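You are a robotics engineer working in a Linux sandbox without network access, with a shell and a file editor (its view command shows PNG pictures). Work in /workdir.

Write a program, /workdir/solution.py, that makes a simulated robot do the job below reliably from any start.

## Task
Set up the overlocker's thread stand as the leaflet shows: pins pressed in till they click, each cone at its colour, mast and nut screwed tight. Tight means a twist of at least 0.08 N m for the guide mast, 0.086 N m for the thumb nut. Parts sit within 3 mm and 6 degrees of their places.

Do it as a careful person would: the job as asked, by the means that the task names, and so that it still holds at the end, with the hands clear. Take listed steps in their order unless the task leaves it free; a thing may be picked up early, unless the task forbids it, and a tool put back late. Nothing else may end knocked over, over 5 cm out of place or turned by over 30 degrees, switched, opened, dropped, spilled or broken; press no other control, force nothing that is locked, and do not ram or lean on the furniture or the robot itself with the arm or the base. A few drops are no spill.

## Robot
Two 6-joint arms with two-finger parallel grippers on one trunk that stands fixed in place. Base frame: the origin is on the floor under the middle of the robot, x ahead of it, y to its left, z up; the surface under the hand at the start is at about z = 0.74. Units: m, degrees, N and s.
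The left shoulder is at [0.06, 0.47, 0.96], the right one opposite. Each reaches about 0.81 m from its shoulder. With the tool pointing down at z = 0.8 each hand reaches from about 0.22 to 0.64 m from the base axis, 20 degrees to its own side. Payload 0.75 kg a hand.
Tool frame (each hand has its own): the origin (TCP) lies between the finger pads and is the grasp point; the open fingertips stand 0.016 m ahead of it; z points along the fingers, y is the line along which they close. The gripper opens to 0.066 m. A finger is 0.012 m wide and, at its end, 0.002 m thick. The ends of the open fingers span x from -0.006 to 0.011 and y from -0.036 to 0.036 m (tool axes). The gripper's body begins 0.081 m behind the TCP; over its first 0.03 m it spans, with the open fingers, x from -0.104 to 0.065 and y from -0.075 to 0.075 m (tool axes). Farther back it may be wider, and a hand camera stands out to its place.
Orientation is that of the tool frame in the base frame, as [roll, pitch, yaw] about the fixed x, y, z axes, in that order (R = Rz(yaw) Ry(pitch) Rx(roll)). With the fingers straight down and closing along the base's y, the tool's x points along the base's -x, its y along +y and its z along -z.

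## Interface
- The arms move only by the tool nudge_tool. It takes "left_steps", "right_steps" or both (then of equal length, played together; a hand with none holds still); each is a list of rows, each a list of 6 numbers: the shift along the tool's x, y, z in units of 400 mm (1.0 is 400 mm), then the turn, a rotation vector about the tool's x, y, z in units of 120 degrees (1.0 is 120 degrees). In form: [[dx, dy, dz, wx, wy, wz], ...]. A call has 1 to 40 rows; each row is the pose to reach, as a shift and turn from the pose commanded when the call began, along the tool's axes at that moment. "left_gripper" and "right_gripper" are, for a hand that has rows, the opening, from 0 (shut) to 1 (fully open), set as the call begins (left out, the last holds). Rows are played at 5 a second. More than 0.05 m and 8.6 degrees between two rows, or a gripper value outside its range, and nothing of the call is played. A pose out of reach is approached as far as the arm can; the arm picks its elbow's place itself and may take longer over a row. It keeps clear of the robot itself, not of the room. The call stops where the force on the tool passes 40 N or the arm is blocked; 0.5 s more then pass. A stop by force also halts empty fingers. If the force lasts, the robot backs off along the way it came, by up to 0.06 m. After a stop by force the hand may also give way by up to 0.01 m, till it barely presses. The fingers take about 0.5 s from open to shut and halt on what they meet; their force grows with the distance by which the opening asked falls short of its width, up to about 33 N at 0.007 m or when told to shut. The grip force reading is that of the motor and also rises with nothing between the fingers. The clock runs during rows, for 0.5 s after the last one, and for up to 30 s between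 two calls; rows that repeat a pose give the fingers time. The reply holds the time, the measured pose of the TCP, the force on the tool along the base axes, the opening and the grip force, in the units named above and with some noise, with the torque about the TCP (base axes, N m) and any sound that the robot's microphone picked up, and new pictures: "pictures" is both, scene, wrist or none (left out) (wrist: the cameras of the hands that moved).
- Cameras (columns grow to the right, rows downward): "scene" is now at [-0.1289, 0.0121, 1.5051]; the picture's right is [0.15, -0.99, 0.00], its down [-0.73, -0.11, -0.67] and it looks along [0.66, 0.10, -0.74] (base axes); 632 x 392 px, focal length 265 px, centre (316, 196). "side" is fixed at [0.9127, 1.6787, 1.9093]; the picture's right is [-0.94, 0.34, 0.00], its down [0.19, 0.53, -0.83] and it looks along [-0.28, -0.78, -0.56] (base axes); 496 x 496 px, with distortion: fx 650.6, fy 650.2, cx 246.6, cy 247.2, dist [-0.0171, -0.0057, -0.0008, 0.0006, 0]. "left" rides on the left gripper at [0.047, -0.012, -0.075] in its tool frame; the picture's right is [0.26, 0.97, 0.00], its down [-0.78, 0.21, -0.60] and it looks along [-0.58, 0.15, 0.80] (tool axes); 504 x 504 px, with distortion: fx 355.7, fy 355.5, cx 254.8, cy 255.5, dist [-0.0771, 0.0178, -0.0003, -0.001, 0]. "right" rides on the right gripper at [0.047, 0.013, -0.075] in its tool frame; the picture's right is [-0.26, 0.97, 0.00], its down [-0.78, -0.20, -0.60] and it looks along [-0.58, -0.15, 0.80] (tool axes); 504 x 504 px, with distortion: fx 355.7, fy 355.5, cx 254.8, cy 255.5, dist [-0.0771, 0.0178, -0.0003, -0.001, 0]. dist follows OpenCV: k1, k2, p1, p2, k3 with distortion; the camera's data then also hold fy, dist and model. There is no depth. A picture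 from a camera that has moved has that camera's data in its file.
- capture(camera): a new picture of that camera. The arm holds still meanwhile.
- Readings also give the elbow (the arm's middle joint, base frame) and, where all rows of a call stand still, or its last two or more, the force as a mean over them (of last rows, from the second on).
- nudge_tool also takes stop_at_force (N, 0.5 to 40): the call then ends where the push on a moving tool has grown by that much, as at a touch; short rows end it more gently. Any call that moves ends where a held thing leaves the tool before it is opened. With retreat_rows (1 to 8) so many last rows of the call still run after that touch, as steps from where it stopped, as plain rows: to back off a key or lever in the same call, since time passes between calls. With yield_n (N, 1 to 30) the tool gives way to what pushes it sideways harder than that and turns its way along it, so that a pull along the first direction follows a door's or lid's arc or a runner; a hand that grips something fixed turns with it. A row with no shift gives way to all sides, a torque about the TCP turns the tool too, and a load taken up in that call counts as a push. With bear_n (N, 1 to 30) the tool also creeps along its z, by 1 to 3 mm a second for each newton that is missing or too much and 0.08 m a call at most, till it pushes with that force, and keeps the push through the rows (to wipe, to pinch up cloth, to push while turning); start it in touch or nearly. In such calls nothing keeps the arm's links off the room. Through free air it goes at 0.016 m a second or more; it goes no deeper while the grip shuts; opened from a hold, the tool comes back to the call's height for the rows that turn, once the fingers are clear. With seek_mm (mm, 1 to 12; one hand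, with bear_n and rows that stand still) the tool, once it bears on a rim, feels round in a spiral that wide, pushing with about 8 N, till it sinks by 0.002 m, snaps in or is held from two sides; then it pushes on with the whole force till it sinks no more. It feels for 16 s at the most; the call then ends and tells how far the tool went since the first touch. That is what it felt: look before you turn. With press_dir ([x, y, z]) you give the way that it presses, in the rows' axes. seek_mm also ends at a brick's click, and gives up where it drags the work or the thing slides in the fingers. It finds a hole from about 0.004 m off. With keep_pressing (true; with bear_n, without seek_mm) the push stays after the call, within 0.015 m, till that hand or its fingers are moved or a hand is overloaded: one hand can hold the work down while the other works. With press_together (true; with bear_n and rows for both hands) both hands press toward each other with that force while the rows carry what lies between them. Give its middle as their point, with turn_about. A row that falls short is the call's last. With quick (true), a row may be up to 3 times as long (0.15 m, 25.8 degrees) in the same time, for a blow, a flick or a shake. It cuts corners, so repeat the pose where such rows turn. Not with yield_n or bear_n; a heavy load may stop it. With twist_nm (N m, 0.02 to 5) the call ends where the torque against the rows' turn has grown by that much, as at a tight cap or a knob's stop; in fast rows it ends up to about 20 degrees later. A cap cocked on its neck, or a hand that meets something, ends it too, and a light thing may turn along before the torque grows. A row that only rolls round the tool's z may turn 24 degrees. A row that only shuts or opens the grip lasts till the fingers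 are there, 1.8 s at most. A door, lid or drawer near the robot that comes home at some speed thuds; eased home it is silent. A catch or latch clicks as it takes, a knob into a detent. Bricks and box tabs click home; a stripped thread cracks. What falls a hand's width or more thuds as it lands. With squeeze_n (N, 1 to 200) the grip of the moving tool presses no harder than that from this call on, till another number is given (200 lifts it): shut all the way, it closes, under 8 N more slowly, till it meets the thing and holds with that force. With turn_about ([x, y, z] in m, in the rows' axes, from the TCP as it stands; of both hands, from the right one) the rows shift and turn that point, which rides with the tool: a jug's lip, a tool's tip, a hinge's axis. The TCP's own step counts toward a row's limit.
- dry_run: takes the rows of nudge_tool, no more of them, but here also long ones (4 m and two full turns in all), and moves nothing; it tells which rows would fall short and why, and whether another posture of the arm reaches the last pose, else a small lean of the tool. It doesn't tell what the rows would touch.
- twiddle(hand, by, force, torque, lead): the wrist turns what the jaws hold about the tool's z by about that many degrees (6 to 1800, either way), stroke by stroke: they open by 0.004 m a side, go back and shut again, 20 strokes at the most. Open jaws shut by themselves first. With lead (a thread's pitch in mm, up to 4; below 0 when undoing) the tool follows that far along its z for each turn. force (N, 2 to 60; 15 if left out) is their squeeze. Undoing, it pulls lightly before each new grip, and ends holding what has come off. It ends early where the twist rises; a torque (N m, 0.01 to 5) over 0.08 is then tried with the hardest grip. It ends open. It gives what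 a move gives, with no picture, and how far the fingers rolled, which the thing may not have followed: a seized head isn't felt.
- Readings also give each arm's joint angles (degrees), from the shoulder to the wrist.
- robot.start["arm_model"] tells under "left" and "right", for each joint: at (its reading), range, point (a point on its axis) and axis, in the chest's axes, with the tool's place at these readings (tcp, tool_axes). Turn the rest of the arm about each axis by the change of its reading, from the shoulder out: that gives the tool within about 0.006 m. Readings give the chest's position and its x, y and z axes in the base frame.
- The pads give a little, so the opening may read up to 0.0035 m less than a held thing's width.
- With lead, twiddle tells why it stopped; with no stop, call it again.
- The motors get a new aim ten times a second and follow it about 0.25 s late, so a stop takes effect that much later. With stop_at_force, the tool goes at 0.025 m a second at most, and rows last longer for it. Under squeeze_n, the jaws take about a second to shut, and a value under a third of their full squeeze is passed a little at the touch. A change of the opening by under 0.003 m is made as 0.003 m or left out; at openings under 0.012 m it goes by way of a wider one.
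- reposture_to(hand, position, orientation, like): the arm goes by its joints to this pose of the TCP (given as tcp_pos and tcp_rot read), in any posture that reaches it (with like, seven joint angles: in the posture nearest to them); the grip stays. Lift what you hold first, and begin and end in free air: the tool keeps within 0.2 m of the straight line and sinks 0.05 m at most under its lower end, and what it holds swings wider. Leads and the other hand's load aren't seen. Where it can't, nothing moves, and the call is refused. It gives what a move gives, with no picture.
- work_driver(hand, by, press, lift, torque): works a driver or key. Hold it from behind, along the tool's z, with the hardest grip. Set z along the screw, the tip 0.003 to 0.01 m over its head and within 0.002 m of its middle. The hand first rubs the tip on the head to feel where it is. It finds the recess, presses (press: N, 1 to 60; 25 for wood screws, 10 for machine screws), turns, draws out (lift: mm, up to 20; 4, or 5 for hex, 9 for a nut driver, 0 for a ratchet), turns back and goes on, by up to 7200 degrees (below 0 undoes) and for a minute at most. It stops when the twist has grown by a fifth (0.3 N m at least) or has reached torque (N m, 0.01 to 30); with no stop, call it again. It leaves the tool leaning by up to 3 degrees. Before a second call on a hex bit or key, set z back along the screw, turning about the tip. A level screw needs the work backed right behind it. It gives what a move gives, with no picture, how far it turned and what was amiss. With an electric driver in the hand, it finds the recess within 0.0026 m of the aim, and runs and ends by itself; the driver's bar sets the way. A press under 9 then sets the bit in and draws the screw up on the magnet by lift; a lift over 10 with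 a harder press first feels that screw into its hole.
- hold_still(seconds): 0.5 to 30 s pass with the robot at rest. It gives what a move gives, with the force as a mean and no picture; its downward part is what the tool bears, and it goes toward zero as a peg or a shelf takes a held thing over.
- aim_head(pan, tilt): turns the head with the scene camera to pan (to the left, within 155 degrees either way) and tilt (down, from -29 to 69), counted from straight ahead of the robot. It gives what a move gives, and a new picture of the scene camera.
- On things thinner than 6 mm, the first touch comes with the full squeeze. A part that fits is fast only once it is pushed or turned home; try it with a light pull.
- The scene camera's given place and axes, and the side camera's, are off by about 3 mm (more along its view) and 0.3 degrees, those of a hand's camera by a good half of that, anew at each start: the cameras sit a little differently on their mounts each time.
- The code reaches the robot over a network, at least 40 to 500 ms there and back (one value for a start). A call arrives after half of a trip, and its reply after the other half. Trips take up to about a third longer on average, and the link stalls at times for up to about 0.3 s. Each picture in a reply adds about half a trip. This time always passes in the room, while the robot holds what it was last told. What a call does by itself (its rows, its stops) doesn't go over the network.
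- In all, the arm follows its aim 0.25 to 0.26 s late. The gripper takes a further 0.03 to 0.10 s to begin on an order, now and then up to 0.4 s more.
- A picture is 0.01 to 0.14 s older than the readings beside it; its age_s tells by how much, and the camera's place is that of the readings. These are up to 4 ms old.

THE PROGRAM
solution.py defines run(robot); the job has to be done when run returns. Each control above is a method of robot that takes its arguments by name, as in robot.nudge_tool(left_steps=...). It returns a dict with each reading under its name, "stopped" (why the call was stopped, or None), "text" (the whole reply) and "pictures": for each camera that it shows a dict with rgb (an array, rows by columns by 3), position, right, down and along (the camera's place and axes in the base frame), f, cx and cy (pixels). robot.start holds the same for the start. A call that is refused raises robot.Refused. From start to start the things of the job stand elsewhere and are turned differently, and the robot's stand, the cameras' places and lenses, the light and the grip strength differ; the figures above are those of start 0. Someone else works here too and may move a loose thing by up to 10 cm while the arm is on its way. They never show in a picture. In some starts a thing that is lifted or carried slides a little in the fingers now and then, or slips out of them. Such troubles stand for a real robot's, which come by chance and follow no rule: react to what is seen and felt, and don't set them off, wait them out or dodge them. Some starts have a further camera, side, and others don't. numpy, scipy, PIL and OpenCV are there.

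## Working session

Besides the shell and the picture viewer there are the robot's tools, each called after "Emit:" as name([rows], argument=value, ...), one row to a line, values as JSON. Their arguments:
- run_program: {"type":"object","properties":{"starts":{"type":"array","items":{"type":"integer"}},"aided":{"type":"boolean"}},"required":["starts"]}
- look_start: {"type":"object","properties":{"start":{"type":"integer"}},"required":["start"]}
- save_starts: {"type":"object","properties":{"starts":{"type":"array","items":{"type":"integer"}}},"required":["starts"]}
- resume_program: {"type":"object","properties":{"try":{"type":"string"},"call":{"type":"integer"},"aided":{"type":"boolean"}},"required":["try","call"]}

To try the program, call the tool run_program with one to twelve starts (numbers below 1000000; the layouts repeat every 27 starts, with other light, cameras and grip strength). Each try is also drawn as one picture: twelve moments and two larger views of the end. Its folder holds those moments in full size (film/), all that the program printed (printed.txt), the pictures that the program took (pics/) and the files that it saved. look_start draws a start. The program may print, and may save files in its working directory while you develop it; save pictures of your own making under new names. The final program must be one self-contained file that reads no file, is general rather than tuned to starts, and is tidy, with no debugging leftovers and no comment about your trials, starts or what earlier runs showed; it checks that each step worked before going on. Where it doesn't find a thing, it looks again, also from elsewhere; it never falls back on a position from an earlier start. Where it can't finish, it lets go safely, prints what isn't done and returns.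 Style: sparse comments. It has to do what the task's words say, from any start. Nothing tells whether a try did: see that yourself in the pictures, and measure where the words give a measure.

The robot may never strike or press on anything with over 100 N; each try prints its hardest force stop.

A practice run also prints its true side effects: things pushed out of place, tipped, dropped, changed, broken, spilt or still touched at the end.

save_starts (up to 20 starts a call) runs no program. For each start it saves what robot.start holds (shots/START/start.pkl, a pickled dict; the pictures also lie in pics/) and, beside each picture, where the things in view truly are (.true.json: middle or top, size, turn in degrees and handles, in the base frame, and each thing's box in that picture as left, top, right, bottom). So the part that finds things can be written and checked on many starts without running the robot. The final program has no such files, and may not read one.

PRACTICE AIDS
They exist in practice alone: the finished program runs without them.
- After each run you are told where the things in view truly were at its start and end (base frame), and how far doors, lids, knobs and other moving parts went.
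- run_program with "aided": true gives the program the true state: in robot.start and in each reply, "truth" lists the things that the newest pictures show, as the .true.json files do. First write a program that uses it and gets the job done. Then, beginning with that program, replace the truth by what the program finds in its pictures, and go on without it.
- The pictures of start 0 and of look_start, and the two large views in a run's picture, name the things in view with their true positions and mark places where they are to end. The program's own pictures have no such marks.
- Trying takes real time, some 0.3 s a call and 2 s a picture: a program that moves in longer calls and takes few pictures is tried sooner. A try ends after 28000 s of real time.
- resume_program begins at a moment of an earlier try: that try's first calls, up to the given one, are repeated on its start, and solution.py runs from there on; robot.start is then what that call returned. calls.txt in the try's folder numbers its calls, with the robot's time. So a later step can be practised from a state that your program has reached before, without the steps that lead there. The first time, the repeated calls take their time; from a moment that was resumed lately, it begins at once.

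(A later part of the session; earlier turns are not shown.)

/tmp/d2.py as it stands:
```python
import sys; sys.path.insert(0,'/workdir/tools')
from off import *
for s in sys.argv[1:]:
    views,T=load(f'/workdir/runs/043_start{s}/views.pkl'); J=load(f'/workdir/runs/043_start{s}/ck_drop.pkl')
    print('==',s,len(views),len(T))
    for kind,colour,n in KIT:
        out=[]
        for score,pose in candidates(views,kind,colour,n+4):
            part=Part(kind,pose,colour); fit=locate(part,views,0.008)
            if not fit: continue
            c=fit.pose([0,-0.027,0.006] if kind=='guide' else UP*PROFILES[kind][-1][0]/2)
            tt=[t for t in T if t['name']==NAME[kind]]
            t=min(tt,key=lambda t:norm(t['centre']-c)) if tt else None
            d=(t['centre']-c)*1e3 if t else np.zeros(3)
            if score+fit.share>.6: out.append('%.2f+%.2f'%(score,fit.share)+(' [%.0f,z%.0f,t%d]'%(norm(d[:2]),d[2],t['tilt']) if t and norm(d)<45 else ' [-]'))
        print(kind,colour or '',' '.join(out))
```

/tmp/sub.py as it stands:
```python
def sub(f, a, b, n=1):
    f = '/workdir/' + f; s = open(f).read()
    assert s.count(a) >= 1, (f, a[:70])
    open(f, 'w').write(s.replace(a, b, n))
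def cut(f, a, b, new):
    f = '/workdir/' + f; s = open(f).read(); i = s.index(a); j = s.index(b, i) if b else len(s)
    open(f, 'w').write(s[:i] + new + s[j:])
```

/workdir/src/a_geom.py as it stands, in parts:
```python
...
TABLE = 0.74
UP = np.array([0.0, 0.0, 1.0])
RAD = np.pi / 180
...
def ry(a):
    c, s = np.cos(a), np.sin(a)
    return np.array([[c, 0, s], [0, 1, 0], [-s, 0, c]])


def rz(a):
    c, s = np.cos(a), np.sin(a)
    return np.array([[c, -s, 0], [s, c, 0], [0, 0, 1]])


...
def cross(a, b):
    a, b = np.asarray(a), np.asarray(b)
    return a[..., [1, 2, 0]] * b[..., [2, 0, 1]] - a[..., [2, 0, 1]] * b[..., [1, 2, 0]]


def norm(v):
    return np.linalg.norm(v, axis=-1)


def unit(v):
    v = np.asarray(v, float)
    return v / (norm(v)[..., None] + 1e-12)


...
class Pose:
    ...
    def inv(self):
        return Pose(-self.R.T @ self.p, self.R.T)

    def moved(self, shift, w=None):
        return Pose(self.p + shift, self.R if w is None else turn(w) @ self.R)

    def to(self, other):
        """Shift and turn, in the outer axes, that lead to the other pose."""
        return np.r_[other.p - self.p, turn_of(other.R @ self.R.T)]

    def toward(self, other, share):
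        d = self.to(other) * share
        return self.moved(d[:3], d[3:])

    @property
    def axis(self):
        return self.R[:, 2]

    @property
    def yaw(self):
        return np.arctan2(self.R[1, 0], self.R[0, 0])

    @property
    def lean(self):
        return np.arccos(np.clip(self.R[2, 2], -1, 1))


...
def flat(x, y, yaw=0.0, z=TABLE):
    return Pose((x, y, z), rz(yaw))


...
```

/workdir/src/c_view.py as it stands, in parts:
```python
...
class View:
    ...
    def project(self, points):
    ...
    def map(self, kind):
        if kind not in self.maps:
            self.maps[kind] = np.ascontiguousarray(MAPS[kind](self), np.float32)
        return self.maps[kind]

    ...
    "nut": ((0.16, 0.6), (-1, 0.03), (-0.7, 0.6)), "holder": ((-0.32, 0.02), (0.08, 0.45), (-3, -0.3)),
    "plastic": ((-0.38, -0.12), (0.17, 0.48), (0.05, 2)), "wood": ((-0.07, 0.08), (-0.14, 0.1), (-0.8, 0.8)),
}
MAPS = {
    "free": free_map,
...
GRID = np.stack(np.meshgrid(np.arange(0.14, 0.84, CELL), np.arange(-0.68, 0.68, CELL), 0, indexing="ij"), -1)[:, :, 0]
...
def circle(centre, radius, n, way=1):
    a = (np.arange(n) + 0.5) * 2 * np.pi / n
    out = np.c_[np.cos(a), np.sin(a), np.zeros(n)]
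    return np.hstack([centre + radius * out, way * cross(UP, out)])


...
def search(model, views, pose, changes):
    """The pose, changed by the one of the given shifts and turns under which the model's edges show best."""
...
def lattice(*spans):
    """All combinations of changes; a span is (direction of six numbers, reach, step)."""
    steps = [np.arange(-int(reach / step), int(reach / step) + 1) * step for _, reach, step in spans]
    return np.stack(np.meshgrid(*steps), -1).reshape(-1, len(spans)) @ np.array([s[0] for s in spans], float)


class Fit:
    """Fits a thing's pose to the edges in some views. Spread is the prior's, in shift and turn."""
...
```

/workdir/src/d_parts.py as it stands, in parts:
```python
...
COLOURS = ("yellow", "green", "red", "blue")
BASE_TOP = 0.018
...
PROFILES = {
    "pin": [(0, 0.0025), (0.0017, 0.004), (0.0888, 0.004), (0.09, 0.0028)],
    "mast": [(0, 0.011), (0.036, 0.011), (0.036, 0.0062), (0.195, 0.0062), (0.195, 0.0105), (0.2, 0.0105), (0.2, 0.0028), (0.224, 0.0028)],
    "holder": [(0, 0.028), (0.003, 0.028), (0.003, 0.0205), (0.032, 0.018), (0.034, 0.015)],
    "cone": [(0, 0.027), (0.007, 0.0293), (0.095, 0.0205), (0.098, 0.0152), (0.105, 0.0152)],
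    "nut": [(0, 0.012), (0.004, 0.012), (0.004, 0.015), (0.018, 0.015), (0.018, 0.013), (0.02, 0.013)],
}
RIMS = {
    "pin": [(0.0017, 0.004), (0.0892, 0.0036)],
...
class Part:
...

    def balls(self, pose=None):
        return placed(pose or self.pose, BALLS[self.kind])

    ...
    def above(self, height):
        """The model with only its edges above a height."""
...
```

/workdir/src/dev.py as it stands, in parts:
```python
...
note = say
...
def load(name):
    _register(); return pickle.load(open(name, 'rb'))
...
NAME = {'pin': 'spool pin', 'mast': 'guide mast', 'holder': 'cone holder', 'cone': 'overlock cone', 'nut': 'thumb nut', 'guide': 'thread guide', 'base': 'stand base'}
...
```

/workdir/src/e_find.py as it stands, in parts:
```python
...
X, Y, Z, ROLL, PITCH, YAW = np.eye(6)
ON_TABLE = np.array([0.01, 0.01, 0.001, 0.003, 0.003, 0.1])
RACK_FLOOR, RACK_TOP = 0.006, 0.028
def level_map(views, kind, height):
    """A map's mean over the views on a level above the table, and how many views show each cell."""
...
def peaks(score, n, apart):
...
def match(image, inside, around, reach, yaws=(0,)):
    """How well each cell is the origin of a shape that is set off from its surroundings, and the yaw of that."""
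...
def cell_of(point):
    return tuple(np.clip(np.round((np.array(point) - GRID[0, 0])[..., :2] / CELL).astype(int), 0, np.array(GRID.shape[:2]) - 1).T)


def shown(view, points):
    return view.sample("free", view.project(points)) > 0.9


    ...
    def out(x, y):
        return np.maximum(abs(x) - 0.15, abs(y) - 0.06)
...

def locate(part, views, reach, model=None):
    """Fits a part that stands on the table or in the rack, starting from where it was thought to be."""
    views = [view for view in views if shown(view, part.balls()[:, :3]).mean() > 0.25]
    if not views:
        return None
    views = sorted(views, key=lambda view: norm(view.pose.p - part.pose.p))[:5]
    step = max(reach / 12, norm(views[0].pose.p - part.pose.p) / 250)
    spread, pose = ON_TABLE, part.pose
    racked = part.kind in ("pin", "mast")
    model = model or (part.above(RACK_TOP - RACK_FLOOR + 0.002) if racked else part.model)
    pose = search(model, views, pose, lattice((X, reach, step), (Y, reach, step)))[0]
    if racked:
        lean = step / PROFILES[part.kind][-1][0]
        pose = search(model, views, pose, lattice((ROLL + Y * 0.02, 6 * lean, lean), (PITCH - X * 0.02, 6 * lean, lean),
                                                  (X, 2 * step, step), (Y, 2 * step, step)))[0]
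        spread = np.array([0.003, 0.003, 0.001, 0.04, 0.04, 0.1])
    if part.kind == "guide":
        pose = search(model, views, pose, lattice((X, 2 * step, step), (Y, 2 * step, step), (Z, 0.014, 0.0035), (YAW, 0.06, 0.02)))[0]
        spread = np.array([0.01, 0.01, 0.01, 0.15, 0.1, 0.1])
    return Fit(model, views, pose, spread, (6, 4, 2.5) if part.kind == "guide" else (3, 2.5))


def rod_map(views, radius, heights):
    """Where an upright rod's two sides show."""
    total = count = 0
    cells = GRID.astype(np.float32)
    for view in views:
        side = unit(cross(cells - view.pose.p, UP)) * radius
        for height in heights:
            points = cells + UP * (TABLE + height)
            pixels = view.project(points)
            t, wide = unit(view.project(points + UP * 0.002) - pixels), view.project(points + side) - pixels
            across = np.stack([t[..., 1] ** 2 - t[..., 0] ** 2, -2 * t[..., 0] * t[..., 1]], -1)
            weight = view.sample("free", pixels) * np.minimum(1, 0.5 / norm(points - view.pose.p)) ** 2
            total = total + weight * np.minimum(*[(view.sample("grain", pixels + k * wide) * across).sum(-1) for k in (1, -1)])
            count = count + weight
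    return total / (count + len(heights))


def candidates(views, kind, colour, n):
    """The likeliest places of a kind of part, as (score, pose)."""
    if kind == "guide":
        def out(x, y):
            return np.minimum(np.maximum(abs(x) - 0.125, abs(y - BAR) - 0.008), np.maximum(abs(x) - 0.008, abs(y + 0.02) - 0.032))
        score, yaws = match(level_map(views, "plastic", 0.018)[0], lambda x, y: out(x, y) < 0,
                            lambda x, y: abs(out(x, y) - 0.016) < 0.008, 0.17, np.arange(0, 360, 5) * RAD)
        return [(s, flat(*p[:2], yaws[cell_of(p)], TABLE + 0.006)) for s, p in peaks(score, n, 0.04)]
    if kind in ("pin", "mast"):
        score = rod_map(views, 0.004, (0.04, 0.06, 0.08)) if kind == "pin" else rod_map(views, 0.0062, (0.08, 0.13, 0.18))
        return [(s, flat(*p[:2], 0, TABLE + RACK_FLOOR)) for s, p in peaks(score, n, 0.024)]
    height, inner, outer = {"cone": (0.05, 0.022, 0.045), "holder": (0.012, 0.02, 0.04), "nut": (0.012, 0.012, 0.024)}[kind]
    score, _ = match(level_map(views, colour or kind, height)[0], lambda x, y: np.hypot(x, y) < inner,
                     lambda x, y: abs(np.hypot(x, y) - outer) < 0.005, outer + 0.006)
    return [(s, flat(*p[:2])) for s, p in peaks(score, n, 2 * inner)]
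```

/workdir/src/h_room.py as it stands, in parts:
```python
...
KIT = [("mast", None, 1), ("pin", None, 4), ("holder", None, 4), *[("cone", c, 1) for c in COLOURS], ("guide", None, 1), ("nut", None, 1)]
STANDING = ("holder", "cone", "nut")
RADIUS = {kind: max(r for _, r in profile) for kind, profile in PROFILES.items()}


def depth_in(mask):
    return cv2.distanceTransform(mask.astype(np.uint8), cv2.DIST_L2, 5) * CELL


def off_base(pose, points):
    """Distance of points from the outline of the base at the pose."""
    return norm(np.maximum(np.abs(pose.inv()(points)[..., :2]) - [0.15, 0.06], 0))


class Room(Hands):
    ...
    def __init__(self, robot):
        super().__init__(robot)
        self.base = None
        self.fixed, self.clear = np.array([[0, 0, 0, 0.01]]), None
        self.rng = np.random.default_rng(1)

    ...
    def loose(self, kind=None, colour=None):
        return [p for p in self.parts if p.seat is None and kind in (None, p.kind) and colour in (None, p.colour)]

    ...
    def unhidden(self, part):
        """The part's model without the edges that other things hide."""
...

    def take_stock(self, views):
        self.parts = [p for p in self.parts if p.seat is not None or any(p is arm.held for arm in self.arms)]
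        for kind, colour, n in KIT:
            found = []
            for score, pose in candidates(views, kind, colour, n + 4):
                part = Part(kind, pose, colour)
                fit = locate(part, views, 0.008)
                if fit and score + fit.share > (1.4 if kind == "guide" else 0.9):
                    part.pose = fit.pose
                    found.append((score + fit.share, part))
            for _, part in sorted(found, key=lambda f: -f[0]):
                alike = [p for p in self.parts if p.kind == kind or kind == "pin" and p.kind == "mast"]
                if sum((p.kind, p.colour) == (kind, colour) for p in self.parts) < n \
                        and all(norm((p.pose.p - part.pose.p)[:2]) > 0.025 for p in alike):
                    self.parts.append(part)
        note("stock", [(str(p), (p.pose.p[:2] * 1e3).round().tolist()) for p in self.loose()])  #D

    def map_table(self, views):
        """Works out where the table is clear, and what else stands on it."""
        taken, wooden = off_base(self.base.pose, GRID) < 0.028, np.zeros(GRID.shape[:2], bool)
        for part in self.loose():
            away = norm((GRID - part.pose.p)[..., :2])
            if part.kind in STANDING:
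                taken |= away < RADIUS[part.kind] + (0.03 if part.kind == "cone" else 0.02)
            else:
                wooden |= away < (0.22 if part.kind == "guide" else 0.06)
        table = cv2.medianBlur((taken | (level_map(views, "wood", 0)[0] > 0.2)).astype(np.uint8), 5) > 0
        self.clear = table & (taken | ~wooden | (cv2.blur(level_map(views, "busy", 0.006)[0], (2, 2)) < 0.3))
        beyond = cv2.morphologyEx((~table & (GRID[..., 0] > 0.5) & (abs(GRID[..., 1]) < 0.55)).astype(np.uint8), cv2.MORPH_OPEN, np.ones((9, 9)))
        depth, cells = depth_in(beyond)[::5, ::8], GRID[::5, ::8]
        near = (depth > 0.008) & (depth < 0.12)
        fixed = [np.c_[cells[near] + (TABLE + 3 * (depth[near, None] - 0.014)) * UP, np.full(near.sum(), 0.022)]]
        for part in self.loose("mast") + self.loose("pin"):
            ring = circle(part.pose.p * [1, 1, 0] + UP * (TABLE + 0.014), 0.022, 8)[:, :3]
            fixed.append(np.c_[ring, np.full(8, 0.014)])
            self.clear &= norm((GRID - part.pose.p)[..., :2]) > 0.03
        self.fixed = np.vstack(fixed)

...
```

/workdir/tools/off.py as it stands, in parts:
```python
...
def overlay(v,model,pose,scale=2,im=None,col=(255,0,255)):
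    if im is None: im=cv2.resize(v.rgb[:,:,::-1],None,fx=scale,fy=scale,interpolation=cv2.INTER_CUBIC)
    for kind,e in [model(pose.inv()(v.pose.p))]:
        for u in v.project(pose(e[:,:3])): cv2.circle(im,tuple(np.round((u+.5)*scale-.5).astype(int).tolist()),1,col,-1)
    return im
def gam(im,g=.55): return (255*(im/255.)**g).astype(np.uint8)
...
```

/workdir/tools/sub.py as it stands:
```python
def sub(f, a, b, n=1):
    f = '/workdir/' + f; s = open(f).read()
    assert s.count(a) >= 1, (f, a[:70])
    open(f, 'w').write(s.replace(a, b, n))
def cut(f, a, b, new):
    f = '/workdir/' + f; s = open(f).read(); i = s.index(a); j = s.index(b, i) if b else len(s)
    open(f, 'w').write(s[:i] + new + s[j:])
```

View /workdir/v/a.png

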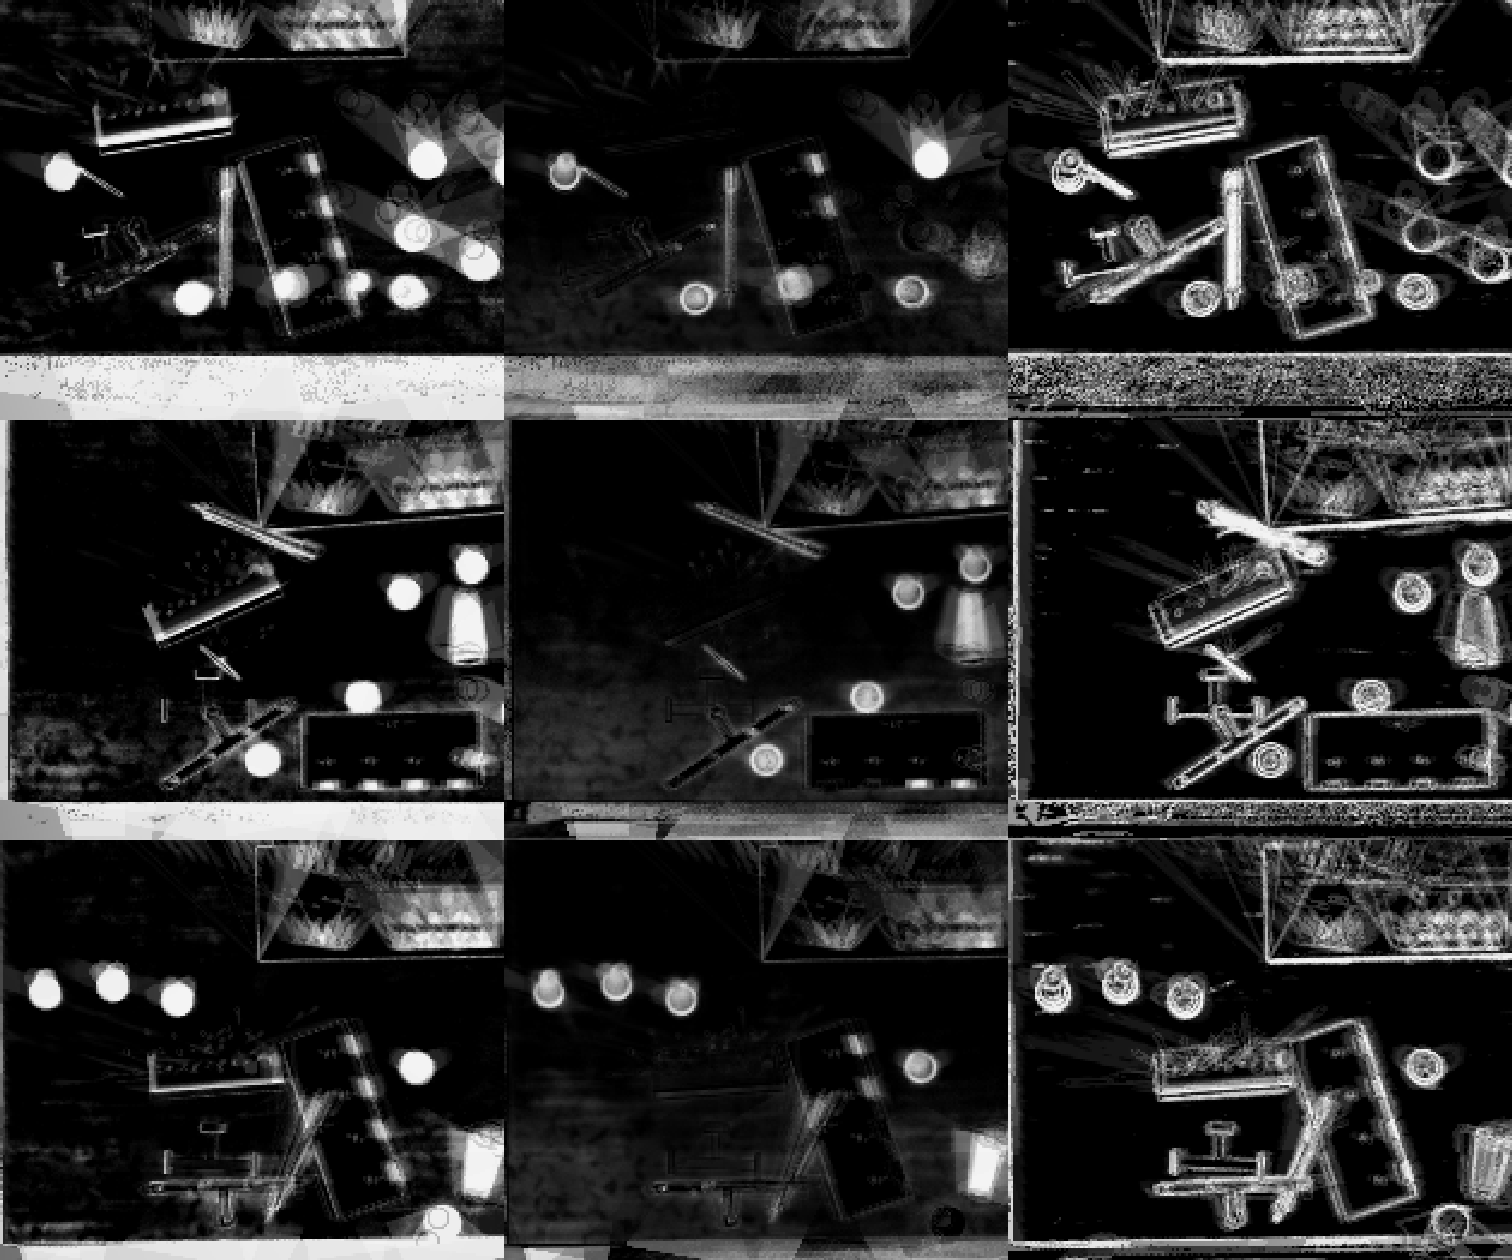

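```bash
cd /workdir && cat > /tmp/ed1.py <<'E'
import sys; sys.path.insert(0,'/workdir/tools')
from sub import *
sub('src/c_view.py','''"wood": ((-0.07, 0.08), (-0.14, 0.1), (-0.8, 0.8)),
''','''"wood": ((-0.07, 0.08), (-0.14, 0.1), (-0.8, 0.8)),
    "steel": ((-0.45, -0.05), (0.06, 0.55), (-1.6, 0.1)),
''')
sub('src/d_parts.py','''RIMS = {''','''LENGTH = {kind: profile[-1][0] for kind, profile in PROFILES.items()}
RADIUS = {kind: max(r for _, r in profile) for kind, profile in PROFILES.items()}
RODS, STANDING = ("mast", "pin"), ("holder", "cone", "nut")
RIMS = {''')
sub('src/h_room.py','''STANDING = ("holder", "cone", "nut")
RADIUS = {kind: max(r for _, r in profile) for kind, profile in PROFILES.items()}
''','')
sub('src/d_parts.py','''    def balls(self, pose=None):''','''    @property
    def fallen(self):
        return self.pose.lean > (45 if self.kind == "guide" else 9) * RAD

    def balls(self, pose=None):''')
cut('src/e_find.py','def locate(part','def rod_map','''def nearest_views(part, views, n=5):
    views = [view for view in views if shown(view, part.balls()[:, :3]).mean() > 0.25]
    return sorted(views, key=lambda view: norm(view.pose.p - part.pose.p))[:n]


def swing(pose, point, axis):
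    """The change of a pose that turns it about an axis through the point."""
    return np.r_[cross(axis, pose.p - point), axis]


def slide(way):
    return np.r_[way, 0, 0, 0]


def locate(part, views, reach):
    """Fits a loose part, starting from where it was thought to be."""
    if not (views := nearest_views(part, views)):
        return None
    step = max(reach / 12, norm(views[0].pose.p - part.pose.p) / 250)
    close, spread, pose = [(X, 2 * step, step), (Y, 2 * step, step)], ON_TABLE, part.pose
    model = part.above(RACK_TOP - RACK_FLOOR + 0.002) if part.kind in RODS and not part.fallen else part.model
    pose = search(model, views, pose, lattice((X, reach, step), (Y, reach, step)))[0]
    if part.kind == "guide":
        pose = search(model, views, pose, lattice(*close, (Z, 0.014, 0.0035), (YAW, 0.06, 0.02)))[0]
        return Fit(model, views, pose, np.array([0.01, 0.01, 0.01, 0.15, 0.1, 0.1]), (6, 4, 2.5))
    if part.fallen:
        middle, across = pose(UP * LENGTH[part.kind] / 2), unit(cross(UP, pose.axis))
        angle = 2 * step / max(LENGTH[part.kind], 0.05)
        turns = [(swing(pose, middle, axis), 3 * angle, angle) for axis in (across, cross(across, pose.axis))]
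        pose = search(model, views, pose, lattice(*turns, (slide(across), 2 * step, step), (Z, 2 * step, step)))[0]
        pose = search(model, views, pose, lattice((slide(pose.axis), 0.02, 0.001)))[0]
        return Fit(model, views, pose, np.r_[[0.004] * 3, [0.1] * 3], (5, 3, 2.5))
    if part.kind in RODS:
        lean = step / LENGTH[part.kind]
        pose = search(model, views, pose, lattice((ROLL + Y * 0.02, 6 * lean, lean), (PITCH - X * 0.02, 6 * lean, lean), *close))[0]
        floors = np.outer(TABLE + np.array([0, RACK_FLOOR, BASE_TOP, RACK_TOP]) - pose.p[2], Z)
        pose = search(part.above(LENGTH[part.kind] * 0.85), views, pose, floors)[0]
        spread = np.array([0.003, 0.003, 0.001, 0.04, 0.04, 0.1])
    return Fit(model, views, pose, spread, (3, 2.5))


''')
cut('src/e_find.py','    height, inner, outer = {"cone"',None,'''    return [(s, flat(*p[:2])) for s, p in blobs(views, kind, colour, 0, n)]


def blobs(views, kind, colour, floor, n):
    """Round patches of a part's colour over a floor, as (score, point)."""
    height, inner, outer = {"cone": (0.05, 0.022, 0.045), "holder": (0.012, 0.02, 0.04), "nut": (0.012, 0.012, 0.024)}[kind]
    score, _ = match(level_map(views, colour or kind, floor + height)[0], lambda x, y: np.hypot(x, y) < inner,
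                     lambda x, y: abs(np.hypot(x, y) - outer) < 0.005, outer + 0.006)
    return peaks(score, n, 2 * inner)


def strays(views, kind, colour, known):
    """The likeliest poses of a part that has fallen, as (score, pose). Known tells which points are taken by other things."""
    half, radius = LENGTH[kind] / 2, {"pin": 0.004, "mast": 0.007, "cone": 0.024}.get(kind, 0.012)
    if kind in ("holder", "nut"):
        ways = [(yaw, lean) for lean in (0, 15, 30, 90, 108, 180) for yaw in range(0, 360, 20 if lean % 180 else 360)]
        spots = [(s, p, 0, floor) for floor in (0.004, BASE_TOP) for s, p in blobs(views, kind, colour, floor, 8) if not known(p)]
    else:
        ways, spots = list(product((0, 180), np.array([84, 90, 96]) + 5 * (kind == "cone"))), []
        for floor in 0.002, 0.012:
            score, yaws = match(level_map(views, colour or "steel", floor + radius)[0], lambda x, y: (abs(x) < half) & (abs(y) <= radius),
                                lambda x, y: (abs(x) < half) & (abs(abs(y) - radius - 0.012) < 0.004), half + 0.02, np.arange(0, 180, 3) * RAD)
            spots += [(s, p, yaws[cell_of(p)], floor) for s, p in peaks(score * ~known(GRID), 4, half)]
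    found = []
    for score, point, heading, floor in sorted(spots, key=first)[-1 if colour else -4:]:
        middle = point + UP * (TABLE + floor + radius)
        poses = [Pose(middle, rz(heading + yaw * RAD) @ ry(lean * RAD)) @ Pose(-UP * half) for yaw, lean in ways]
        near = nearest_views(part := Part(kind, poses[0]), views, 4)
        shifts = lattice((X, 0.009, 0.003), (Y, 0.009, 0.003), (Z, 0.009, 0.003))
        tried = [search(part.model, near, pose, shifts) for pose in poses if near]
        found += [(score, pose) for pose, _ in sorted(tried, key=lambda t: -t[1])[:3]]
    return found
''')
E
python3 /tmp/ed1.py
cat > /tmp/d4.py <<'E'
import sys,time; sys.path.insert(0,'/workdir/tools')
from off import *
W={2:['mast','pin','holder'],3:['mast','holder','red'],8:['red'],9:['mast','holder','blue'],11:['holder','yellow'],13:['holder'],15:['mast','blue'],21:['mast','pin','red','blue','nut']}
ims=[]
for s in map(int,sys.argv[1:]):
    views,T=load(f'/workdir/runs/043_start{s}/views.pkl'); J=load(f'/workdir/runs/043_start{s}/ck_drop.pkl')
    tb=[t for t in T if t['name']=='stand base'][0]
    G=J.base.pose@flat(*tb['centre'][:2],tb['yaw']*RAD).inv()
    print('==',s)
    for w in W[s]:
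        kind,colour=('cone',w) if w in COLOURS else (w,None)
        up=[G(t['centre']) for t in T if t['name']==NAME[kind] and t['tilt']<5 and t['foot_top_z'][0]<0.75]
        known=lambda p: np.any([norm((p-u)[...,:2])<0.02 for u in up]+[norm(p)<0],0)
        t0=time.time(); out=[]
        for score,pose in strays(views,kind,colour,known):
            part=Part(kind,pose,colour); fit=locate(part,views,0.006)
            if not fit: continue
            c=fit.pose(UP*LENGTH[kind]/2)
            t=min([t for t in T if t['name']==NAME[kind]],key=lambda t:norm(G(t['centre'])-c)); d=(G(t['centre'])-c)*1e3
            out.append((score+fit.share,'%.2f+%.2f(%d)'%(score,fit.share,fit.count)+(' [%.0f,z%.0f,t%d/%.0f]'%(norm(d[:2]),d[2],t['tilt'],fit.pose.lean/RAD) if norm(d)<45 else ' [-]'),part,fit))
        out.sort(key=lambda o:-o[0])
        print(w,'%.1fs'%(time.time()-t0),' '.join(o[1] for o in out[:7]))
        _,_,part,fit=out[0]; part.pose=fit.pose; v=nearest_views(part,views)[0]
        im=overlay(v,part.model,fit.pose); u=(v.project(fit.pose(UP*LENGTH[kind]/2))*2).astype(int)
        im=cv2.copyMakeBorder(im,150,150,150,150,0)[max(u[1],0):,max(u[0],0):][:300,:300]; ims.append(cv2.resize(gam(im,.75),(300,300)))
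while len(ims)%5: ims.append(ims[0]*0)
cv2.imwrite('/workdir/v/a.png',np.vstack([np.hstack(ims[k:k+5]) for k in range(0,len(ims),5)]))
E
time python3 /tmp/d4.py 2 3 8 9 11 13 15 21; python3 /tmp/d2.py 3 8 11 13 15 17 | grep -E "^(==|pin|mast)"
```

```text
== 2
mast 2.1s 0.54+0.56(319) [3,z0,t90/87] 0.54+0.53(301) [3,z7,t90/90] 0.54+0.42(234) [1,z6,t90/98] 0.52+0.27(152) [-] 0.52+0.24(123) [-] 0.52+0.22(119) [-] 0.44+0.29(130) [-]
pin 1.1s 0.48+0.84(190) [2,z-0,t90/90] 0.60+0.64(161) [-] 0.60+0.62(162) [-] 0.60+0.62(161) [-] 0.53+0.68(164) [-] 0.53+0.59(139) [-] 0.53+0.45(110) [-]
holder 1.9s 0.87+0.93(333) [0,z0,t0/0] 0.87+0.92(331) [0,z-0,t0/0] 0.86+0.82(211) [0,z31,t0/179] 0.87+0.61(225) [3,z5,t0/14] 0.86+0.55(200) [4,z6,t0/17] 0.86+0.54(193) [3,z7,t0/18] 0.58+0.43(52) [-]
== 3
mast 2.2s 0.51+0.60(233) [1,z5,t90/91] 0.51+0.57(224) [1,z8,t90/85] 0.47+0.61(235) [2,z4,t90/92] 0.51+0.56(219) [2,z8,t90/87] 0.47+0.59(298) [3,z2,t90/88] 0.47+0.53(205) [2,z2,t90/83] 0.44+0.47(278) [-]
holder 2.2s 0.86+0.76(227) [1,z-0,t30/30] 0.86+0.75(223) [1,z-0,t30/30] 0.81+0.77(230) [1,z0,t30/30] 0.81+0.75(225) [1,z-0,t30/30] 0.86+0.52(156) [1,z3,t30/22] 0.81+0.46(106) [6,z22,t30/177] 0.57+0.33(59) [-]
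red 1.0s 0.53+0.76(273) [2,z3,t95/93] 0.53+0.75(271) [2,z3,t95/93] 0.53+0.75(271) [2,z2,t95/93]
== 8
red 1.1s 0.70+0.86(357) [5,z3,t96/93] 0.70+0.85(354) [5,z3,t96/94] 0.70+0.83(345) [5,z2,t96/95]
== 9
mast 2.0s 0.52+0.52(263) [1,z3,t84/83] 0.52+0.48(238) [3,z9,t84/88] 0.52+0.42(243) [4,z10,t84/95] 0.45+0.18(64) [-] 0.45+0.17(96) [-] 0.45+0.16(57) [-] 0.45+0.16(90) [-]
holder 1.9s 0.89+0.78(270) [2,z1,t15/15] 0.89+0.78(271) [1,z1,t15/15] 0.89+0.76(262) [2,z1,t15/15] 0.83+0.78(271) [2,z1,t15/15] 0.83+0.77(271) [1,z1,t15/15] 0.83+0.77(265) [2,z1,t15/15] 0.57+0.45(65) [-]
blue 1.0s 0.73+0.66(265) [4,z1,t96/94] 0.73+0.65(265) [4,z1,t96/94] 0.73+0.36(178) [8,z-15,t96/91]
== 11
holder 2.6s 0.86+0.70(229) [0,z-0,t28/27] 0.86+0.69(226) [0,z-0,t28/27] 0.84+0.63(205) [0,z1,t28/25] 0.86+0.52(167) [2,z2,t28/18] 0.84+0.51(164) [2,z2,t28/17] 0.84+0.46(111) [4,z20,t28/177] 0.58+0.38(94) [-]
yellow 1.1s 0.59+0.72(284) [1,z2,t95/93] 0.59+0.71(280) [1,z2,t95/93] 0.59+0.71(280) [1,z2,t95/93]
== 13
holder 2.6s 0.90+0.88(223) [43,z-1,t0/178] 0.78+0.87(221) [43,z-1,t0/178] 0.90+0.43(154) [39,z-16,t0/34] 0.78+0.55(194) [43,z-1,t0/10] 0.90+0.42(150) [39,z-16,t0/36] 0.78+0.53(190) [43,z-1,t0/11] 0.64+0.66(151) [-]
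== 15
mast 2.0s 0.68+0.26(117) [-] 0.68+0.23(104) [-] 0.57+0.33(141) [-] 0.68+0.22(87) [-] 0.68+0.22(96) [-] 0.68+0.21(79) [-] 0.68+0.20(81) [-]
blue 1.0s 0.69+0.80(268) [1,z-0,t96/97] 0.69+0.79(266) [1,z-0,t96/97] 0.69+0.79(271) [0,z5,t96/90]
== 21
mast 1.9s 0.55+0.25(141) [-] 0.64+0.13(48) [-] 0.64+0.13(45) [-] 0.64+0.12(47) [-] 0.55+0.19(100) [-] 0.58+0.13(57) [-] 0.58+0.12(52) [-]
pin 1.0s 0.66+0.65(128) [-] 0.66+0.62(121) [-] 0.66+0.59(116) [-] 0.68+0.30(47) [-] 0.68+0.29(44) [-] 0.65+0.31(46) [-] 0.65+0.31(47) [-]
red 1.0s 0.61+0.88(315) [2,z-0,t96/93] 0.61+0.88(315) [2,z-1,t96/93] 0.61+0.87(315) [2,z-1,t96/93]
blue 1.0s 0.72+0.73(379) [1,z2,t96/93] 0.72+0.72(368) [1,z-1,t96/96] 0.72+0.71(366) [1,z-1,t96/96]
nut 2.6s 0.62+0.80(271) [1,z1,t0/9] 0.62+0.75(252) [1,z1,t0/4] 0.62+0.71(241) [1,z1,t0/8] 0.33+0.79(271) [1,z1,t0/8] 0.33+0.75(255) [1,z1,t0/4] 0.33+0.75(253) [1,z1,t0/4] 0.16+0.31(84) [-]
== 3 14 16
mast  
pin  0.53+0.91 [3,z-0,t0] 0.50+0.95 [4,z-0,t0] 0.31+0.74 [2,z-6,t0] 0.20+0.72 [3,z-6,t0]
== 8 14 16
mast  0.37+0.73 [7,z0,t0]
pin  0.42+0.78 [8,z-0,t0] 0.40+0.78 [8,z-0,t0] 0.31+0.72 [7,z-0,t0] 0.29+0.56 [-] 0.26+0.37 [-]
== 11 14 16
mast  0.31+0.76 [6,z-5,t0]
pin  0.52+0.84 [6,z0,t0] 0.45+0.83 [6,z-0,t0] 0.44+0.91 [6,z-1,t0] 0.34+0.91 [6,z-1,t0] 0.24+0.37 [-]
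== 13 14 16
mast  0.34+0.73 [8,z0,t0]
pin  0.57+0.90 [6,z6,t0] 0.50+0.90 [6,z-0,t0] 0.41+0.90 [6,z-0,t0] 0.29+0.80 [6,z-0,t0] 0.22+0.52 [-] 0.21+0.43 [-]
== 15 14 16
mast  
pin  0.54+0.74 [11,z0,t0] 0.48+0.83 [11,z-0,t0] 0.45+0.73 [10,z0,t0] 0.41+0.72 [10,z-0,t0] 0.30+0.38 [-] 0.23+0.52 [-] 0.21+0.56 [-]
== 17 14 16
mast  0.47+0.81 [4,z0,t0] 0.24+0.47 [-]
pin  0.63+0.75 [4,z-6,t0] 0.54+0.94 [4,z-0,t0] 0.51+0.90 [4,z0,t0] 0.37+0.64 [4,z-6,t0] 0.27+0.46 [-] 0.26+0.51 [32,z-18,t0]
real	0m34.043s
user	0m33.366s
sys	0m0.405s
```

View /workdir/v/a.png

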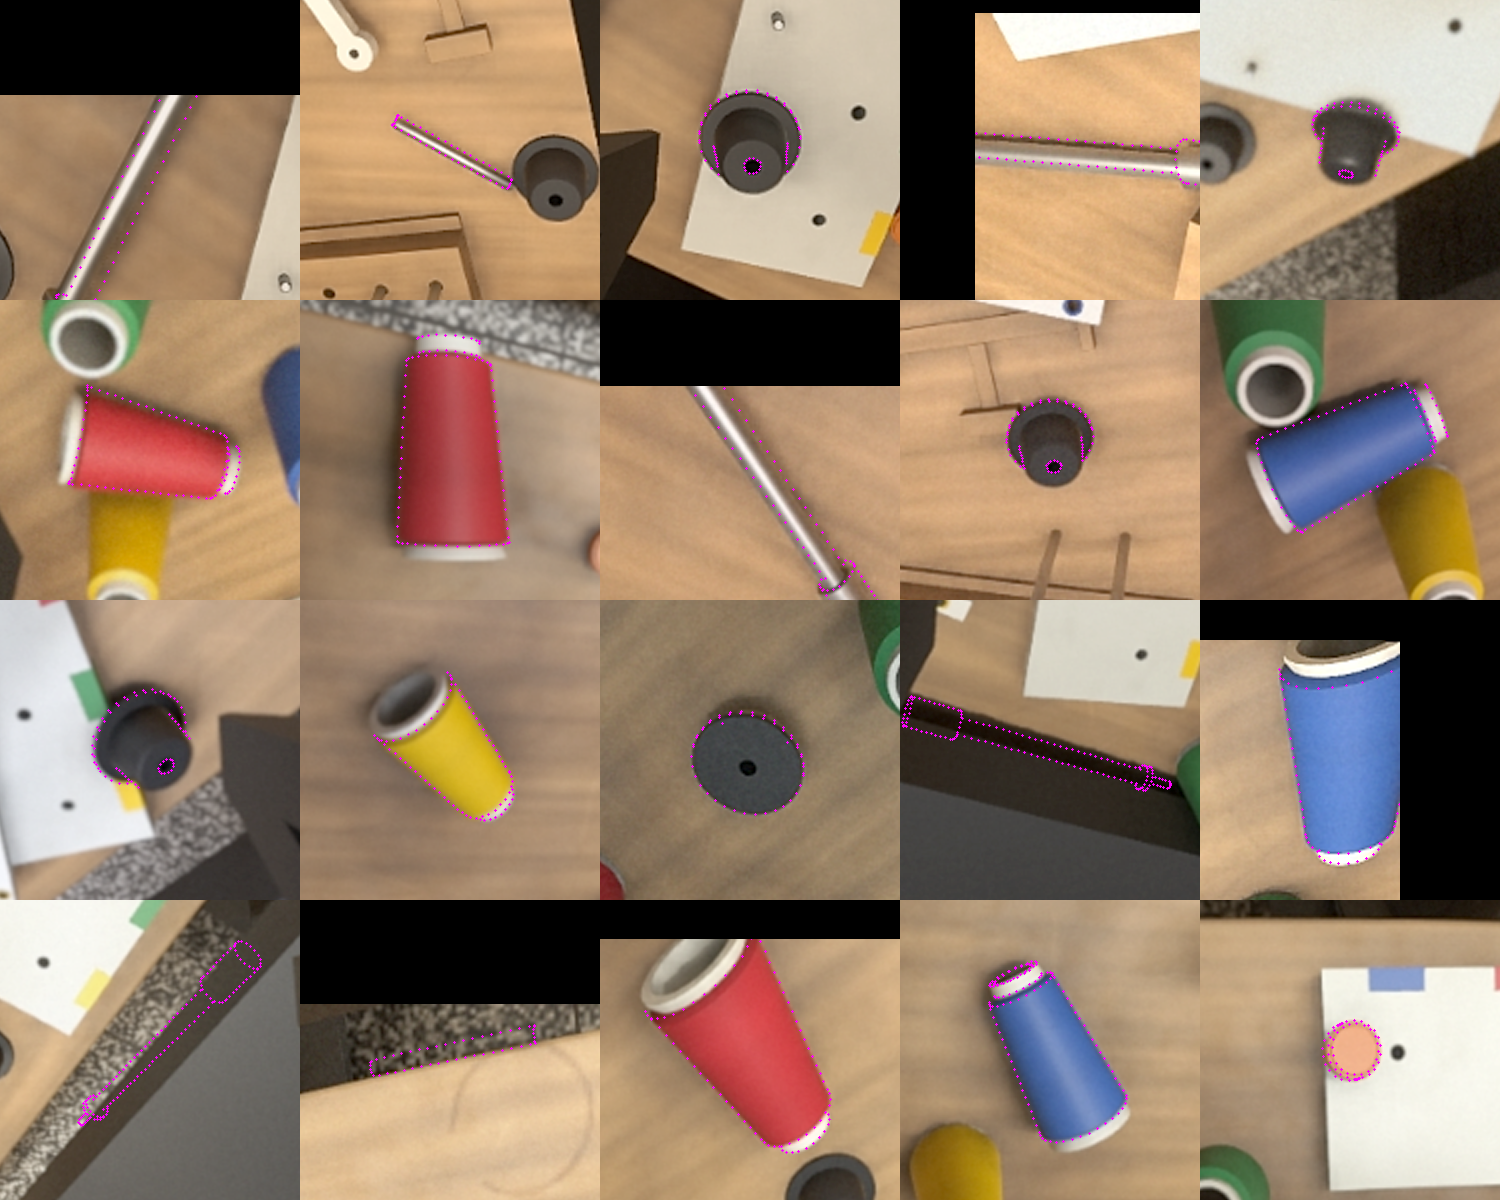

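```bash
cd /workdir && cat > /tmp/ed2.py <<'E'
import sys; sys.path.insert(0,'/workdir/tools')
from sub import *
f='src/e_find.py'
sub(f,'''        floors = np.outer(TABLE + np.array([0, RACK_FLOOR, BASE_TOP, RACK_TOP]) - pose.p[2], Z)
        pose = search(part.above(LENGTH[part.kind] * 0.85), views, pose, floors)[0]
''','')
sub(f,'''def locate(part''','''def over_table(part, pose, changes):
    """Those of the changes that do not sink the part into the table, or else the ones that do so least."""
    balls = part.balls(pose)
    lowest = ((changes[:, None, :3] + cross(changes[:, None, 3:], balls[:, :3] - pose.p))[..., 2] + balls[:, 2] - balls[:, 3]).min(1)
    return changes[lowest >= min(TABLE - 0.002, lowest.max())]


def locate(part''')
sub(f,'''search(model, views, pose, lattice(*turns, (slide(across), 2 * step, step), (Z, 2 * step, step)))[0]''',
'''search(model, views, pose, over_table(part, pose, lattice(*turns, (slide(across), 2 * step, step), (Z, 2 * step, step))))[0]''')
sub(f,'''np.r_[[0.004] * 3, [0.1] * 3], (5, 3, 2.5))''','''np.r_[[0.002] * 3, [0.05] * 3], (3, 2.5))''')
sub(f,'''search(part.model, near, pose, shifts) for pose''','''search(part.model, near, pose, over_table(part, pose, shifts)) for pose''')
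sub(f,'''def strays(views, kind, colour, known):
    """The likeliest poses of a part that has fallen, as (score, pose). Known tells which points are taken by other things."""''',
'''def strays(views, kind, colour, open_):
    """The likeliest poses of a part that has fallen somewhere on the open cells, as (score, pose)."""''')
sub(f,'if not known(p)]','if open_[cell_of(p)]]')
sub(f,'score * ~known(GRID)','score * open_')
sub(f,'''        return [(s, flat(*p[:2], 0, TABLE + RACK_FLOOR)) for s, p in peaks(score, n, 0.024)]''','''        return [(s, flat(*p[:2])) for s, p in peaks(score, n, 0.024)]''')
f='src/h_room.py'
cut(f,'    def take_stock','    def map_table','''    def floor(self, kind, point):
        """The height over the table at which a part stands at the point."""
        if self.rack is None:
            return RACK_FLOOR * (kind in RODS)
        away = norm((self.rack - point)[:, :2]).min(initial=1)
        if away < 0.03:
            return RACK_FLOOR if kind in RODS and away < 0.008 else RACK_TOP
        return BASE_TOP * (off_base(self.base.pose, point) == 0)

    def take_stock(self, views):
        self.parts = [p for p in self.parts if p.seat is not None or any(p is arm.held for arm in self.arms)]
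        for kind, colour, n in KIT:
            guesses = candidates(views, kind, colour, n + 4) if self.count(kind, colour) < n else []
            if kind != "guide":
                guesses = [(score, pose.moved(UP * self.floor(kind, pose.p))) for score, pose in guesses]
            self.enlist(views, kind, colour, n, guesses, 0.55 if self.rack is not None else 0)
        for kind, colour, n in KIT:
            if self.count(kind, colour) < n and self.rack is not None and kind != "guide":
                open_ = depth_in(~self.clear) < 0.04
                for part in self.parts:
                    open_ &= norm((GRID - part.balls()[:, :3].mean(0))[..., :2]) > 0.02
                self.enlist(views, kind, colour, n, strays(views, kind, colour, open_), 0.4)
        note("stock", [(str(p), (p.pose.p * 1e3).round().tolist(), round(p.pose.lean / RAD)) for p in self.loose()])  #D

    def count(self, kind, colour):
        return sum((p.kind, p.colour) == (kind, colour) for p in self.parts)

    def enlist(self, views, kind, colour, n, guesses, share):
        """Takes the guesses that fit best into the list of parts, till it holds n of the kind."""
        found = []
        for score, pose in guesses:
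            part = Part(kind, pose, colour)
            fit = locate(part, views, 0.008)
            if fit and fit.share > share and score + fit.share > (1.4 if kind == "guide" else 0.9):
                part.pose = fit.pose
                found.append((score + fit.share, part))
        for _, part in sorted(found, key=lambda f: -f[0]):
            alike = [p.balls()[:, :3] for p in self.parts if p.kind == kind or kind == "pin" and p.kind == "mast"]
            middle = part.balls()[:, :3].mean(0)
            if self.count(kind, colour) < n and all(norm(balls - middle).min() > 0.025 for balls in alike):
                self.parts.append(part)

''')
sub(f,'''self.fixed, self.clear = np.array([[0, 0, 0, 0.01]]), None''','''self.fixed, self.clear, self.rack = np.array([[0, 0, 0, 0.01]]), None, None''')
sub(f,'''        for part in self.loose("mast") + self.loose("pin"):
            ring = circle(part.pose.p * [1, 1, 0] + UP * (TABLE + 0.014), 0.022, 8)[:, :3]
            fixed.append(np.c_[ring, np.full(8, 0.014)])
            self.clear &= norm((GRID - part.pose.p)[..., :2]) > 0.03
''','''        self.rack = np.array([part.pose.p for part in self.loose() if part.kind in RODS]).reshape(-1, 3)
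        for hole in self.rack:
            ring = circle(hole * [1, 1, 0] + UP * (TABLE + 0.014), 0.022, 8)[:, :3]
            fixed.append(np.c_[ring, np.full(8, 0.014)])
            self.clear &= norm((GRID - hole)[..., :2]) > 0.03
''')
sub(f,'''        views = [view for view in views if shown(view, part.balls()[:, :3]).mean() > 0.25]
        views, model = sorted(views, key=lambda view: norm(view.pose.p - part.pose.p))[:4], self.unhidden(part)
''','''        views, model = nearest_views(part, views, 4), self.unhidden(part)
''')
E
python3 /tmp/ed2.py
cat > /tmp/d5.py <<'E'
import sys,time; sys.path.insert(0,'/workdir/tools')
from off import *
import off
off.note=lambda *a:None
ims=[]
for s in map(int,sys.argv[1:]):
    views,T=load(f'/workdir/runs/043_start{s}/views.pkl'); J=load(f'/workdir/runs/043_start{s}/ck_drop.pkl'); L=load(f'/workdir/runs/043_start{s}/ck_look.pkl')
    J.rack=np.array([p.pose.p for p in L.parts if p.kind in RODS])
    tb=[t for t in T if t['name']=='stand base'][0]
    G=J.base.pose@flat(*tb['centre'][:2],tb['yaw']*RAD).inv()
    t0=time.time(); J.take_stock(views); out=[]
    for part in J.parts:
        kind=part.kind; c=part.pose([0,-0.027,0.006] if kind=='guide' else UP*LENGTH[kind]/2)
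        t=min([t for t in T if t['name']==NAME[kind]],key=lambda t:norm(G(t['centre'])-c)); d=(G(t['centre'])-c)*1e3
        if norm(d[:2])>6 or abs(d[2])>2.5 or t['tilt']>5 or part.fallen: out.append('%s[%.0f,z%.0f,t%d/%.0f]'%(part,norm(d[:2]),d[2],t['tilt'],part.pose.lean/RAD))
        if part.fallen and kind in RODS:
          for v in nearest_views(part,views)[:2]:
            im=overlay(v,part.model,part.pose); u=(v.project(c)*2).astype(int)
            im=cv2.copyMakeBorder(im,250,250,250,250,0)[max(u[1],0):,max(u[0],0):][:500,:500]; ims.append(cv2.resize(gam(im,.75),(375,375)))
    print('==',s,'%.0fs'%(time.time()-t0),len(J.parts),[k for k,c,n in KIT if J.count(k,c)<n],*out)
while len(ims)%4: ims.append(ims[0]*0)
cv2.imwrite('/workdir/v/a.png',np.vstack([np.hstack(ims[k:k+4]) for k in range(0,len(ims),4)]))
E
time python3 /tmp/d5.py 2 3 8 9 11 13 15 17 21
```

```text
== 2 8s 15 [] guide[1,z0,t6/6] mast[0,z-0,t90/90] pin[1,z0,t90/89]
== 3 9s 15 [] guide[3,z0,t15/14] mast[5,z-2,t90/88] holder[1,z-0,t30/30] red cone[2,z0,t95/96]
== 8 7s 15 [] yellow cone[6,z-1,t0/0] guide[0,z-2,t6/7] pin[263,z40,t0/87] red cone[5,z2,t96/95]
== 9 9s 15 [] guide[2,z0,t13/12] mast[0,z0,t84/84] holder[2,z1,t15/15] blue cone[4,z0,t96/95]
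== 11 7s 14 ['guide'] holder[0,z-0,t28/27] yellow cone[2,z-2,t95/96]
== 13 6s 15 [] holder[102,z-0,t0/0] yellow cone[42,z-1,t0/0] red cone[105,z-1,t0/0] guide[156,z10,t0/3] nut[42,z0,t0/0] holder[43,z-1,t0/178]
== 15 7s 14 ['mast'] guide[1,z-0,t12/12] blue cone[1,z-1,t96/98]
== 17 5s 15 [] guide[2,z-1,t14/14]
== 21 9s 15 [] mast[2,z1,t90/90] pin[321,z-0,t90/95] red cone[1,z-0,t96/97] blue cone[1,z-1,t96/96]
real	1m8.107s
user	1m8.429s
sys	0m0.638s
```

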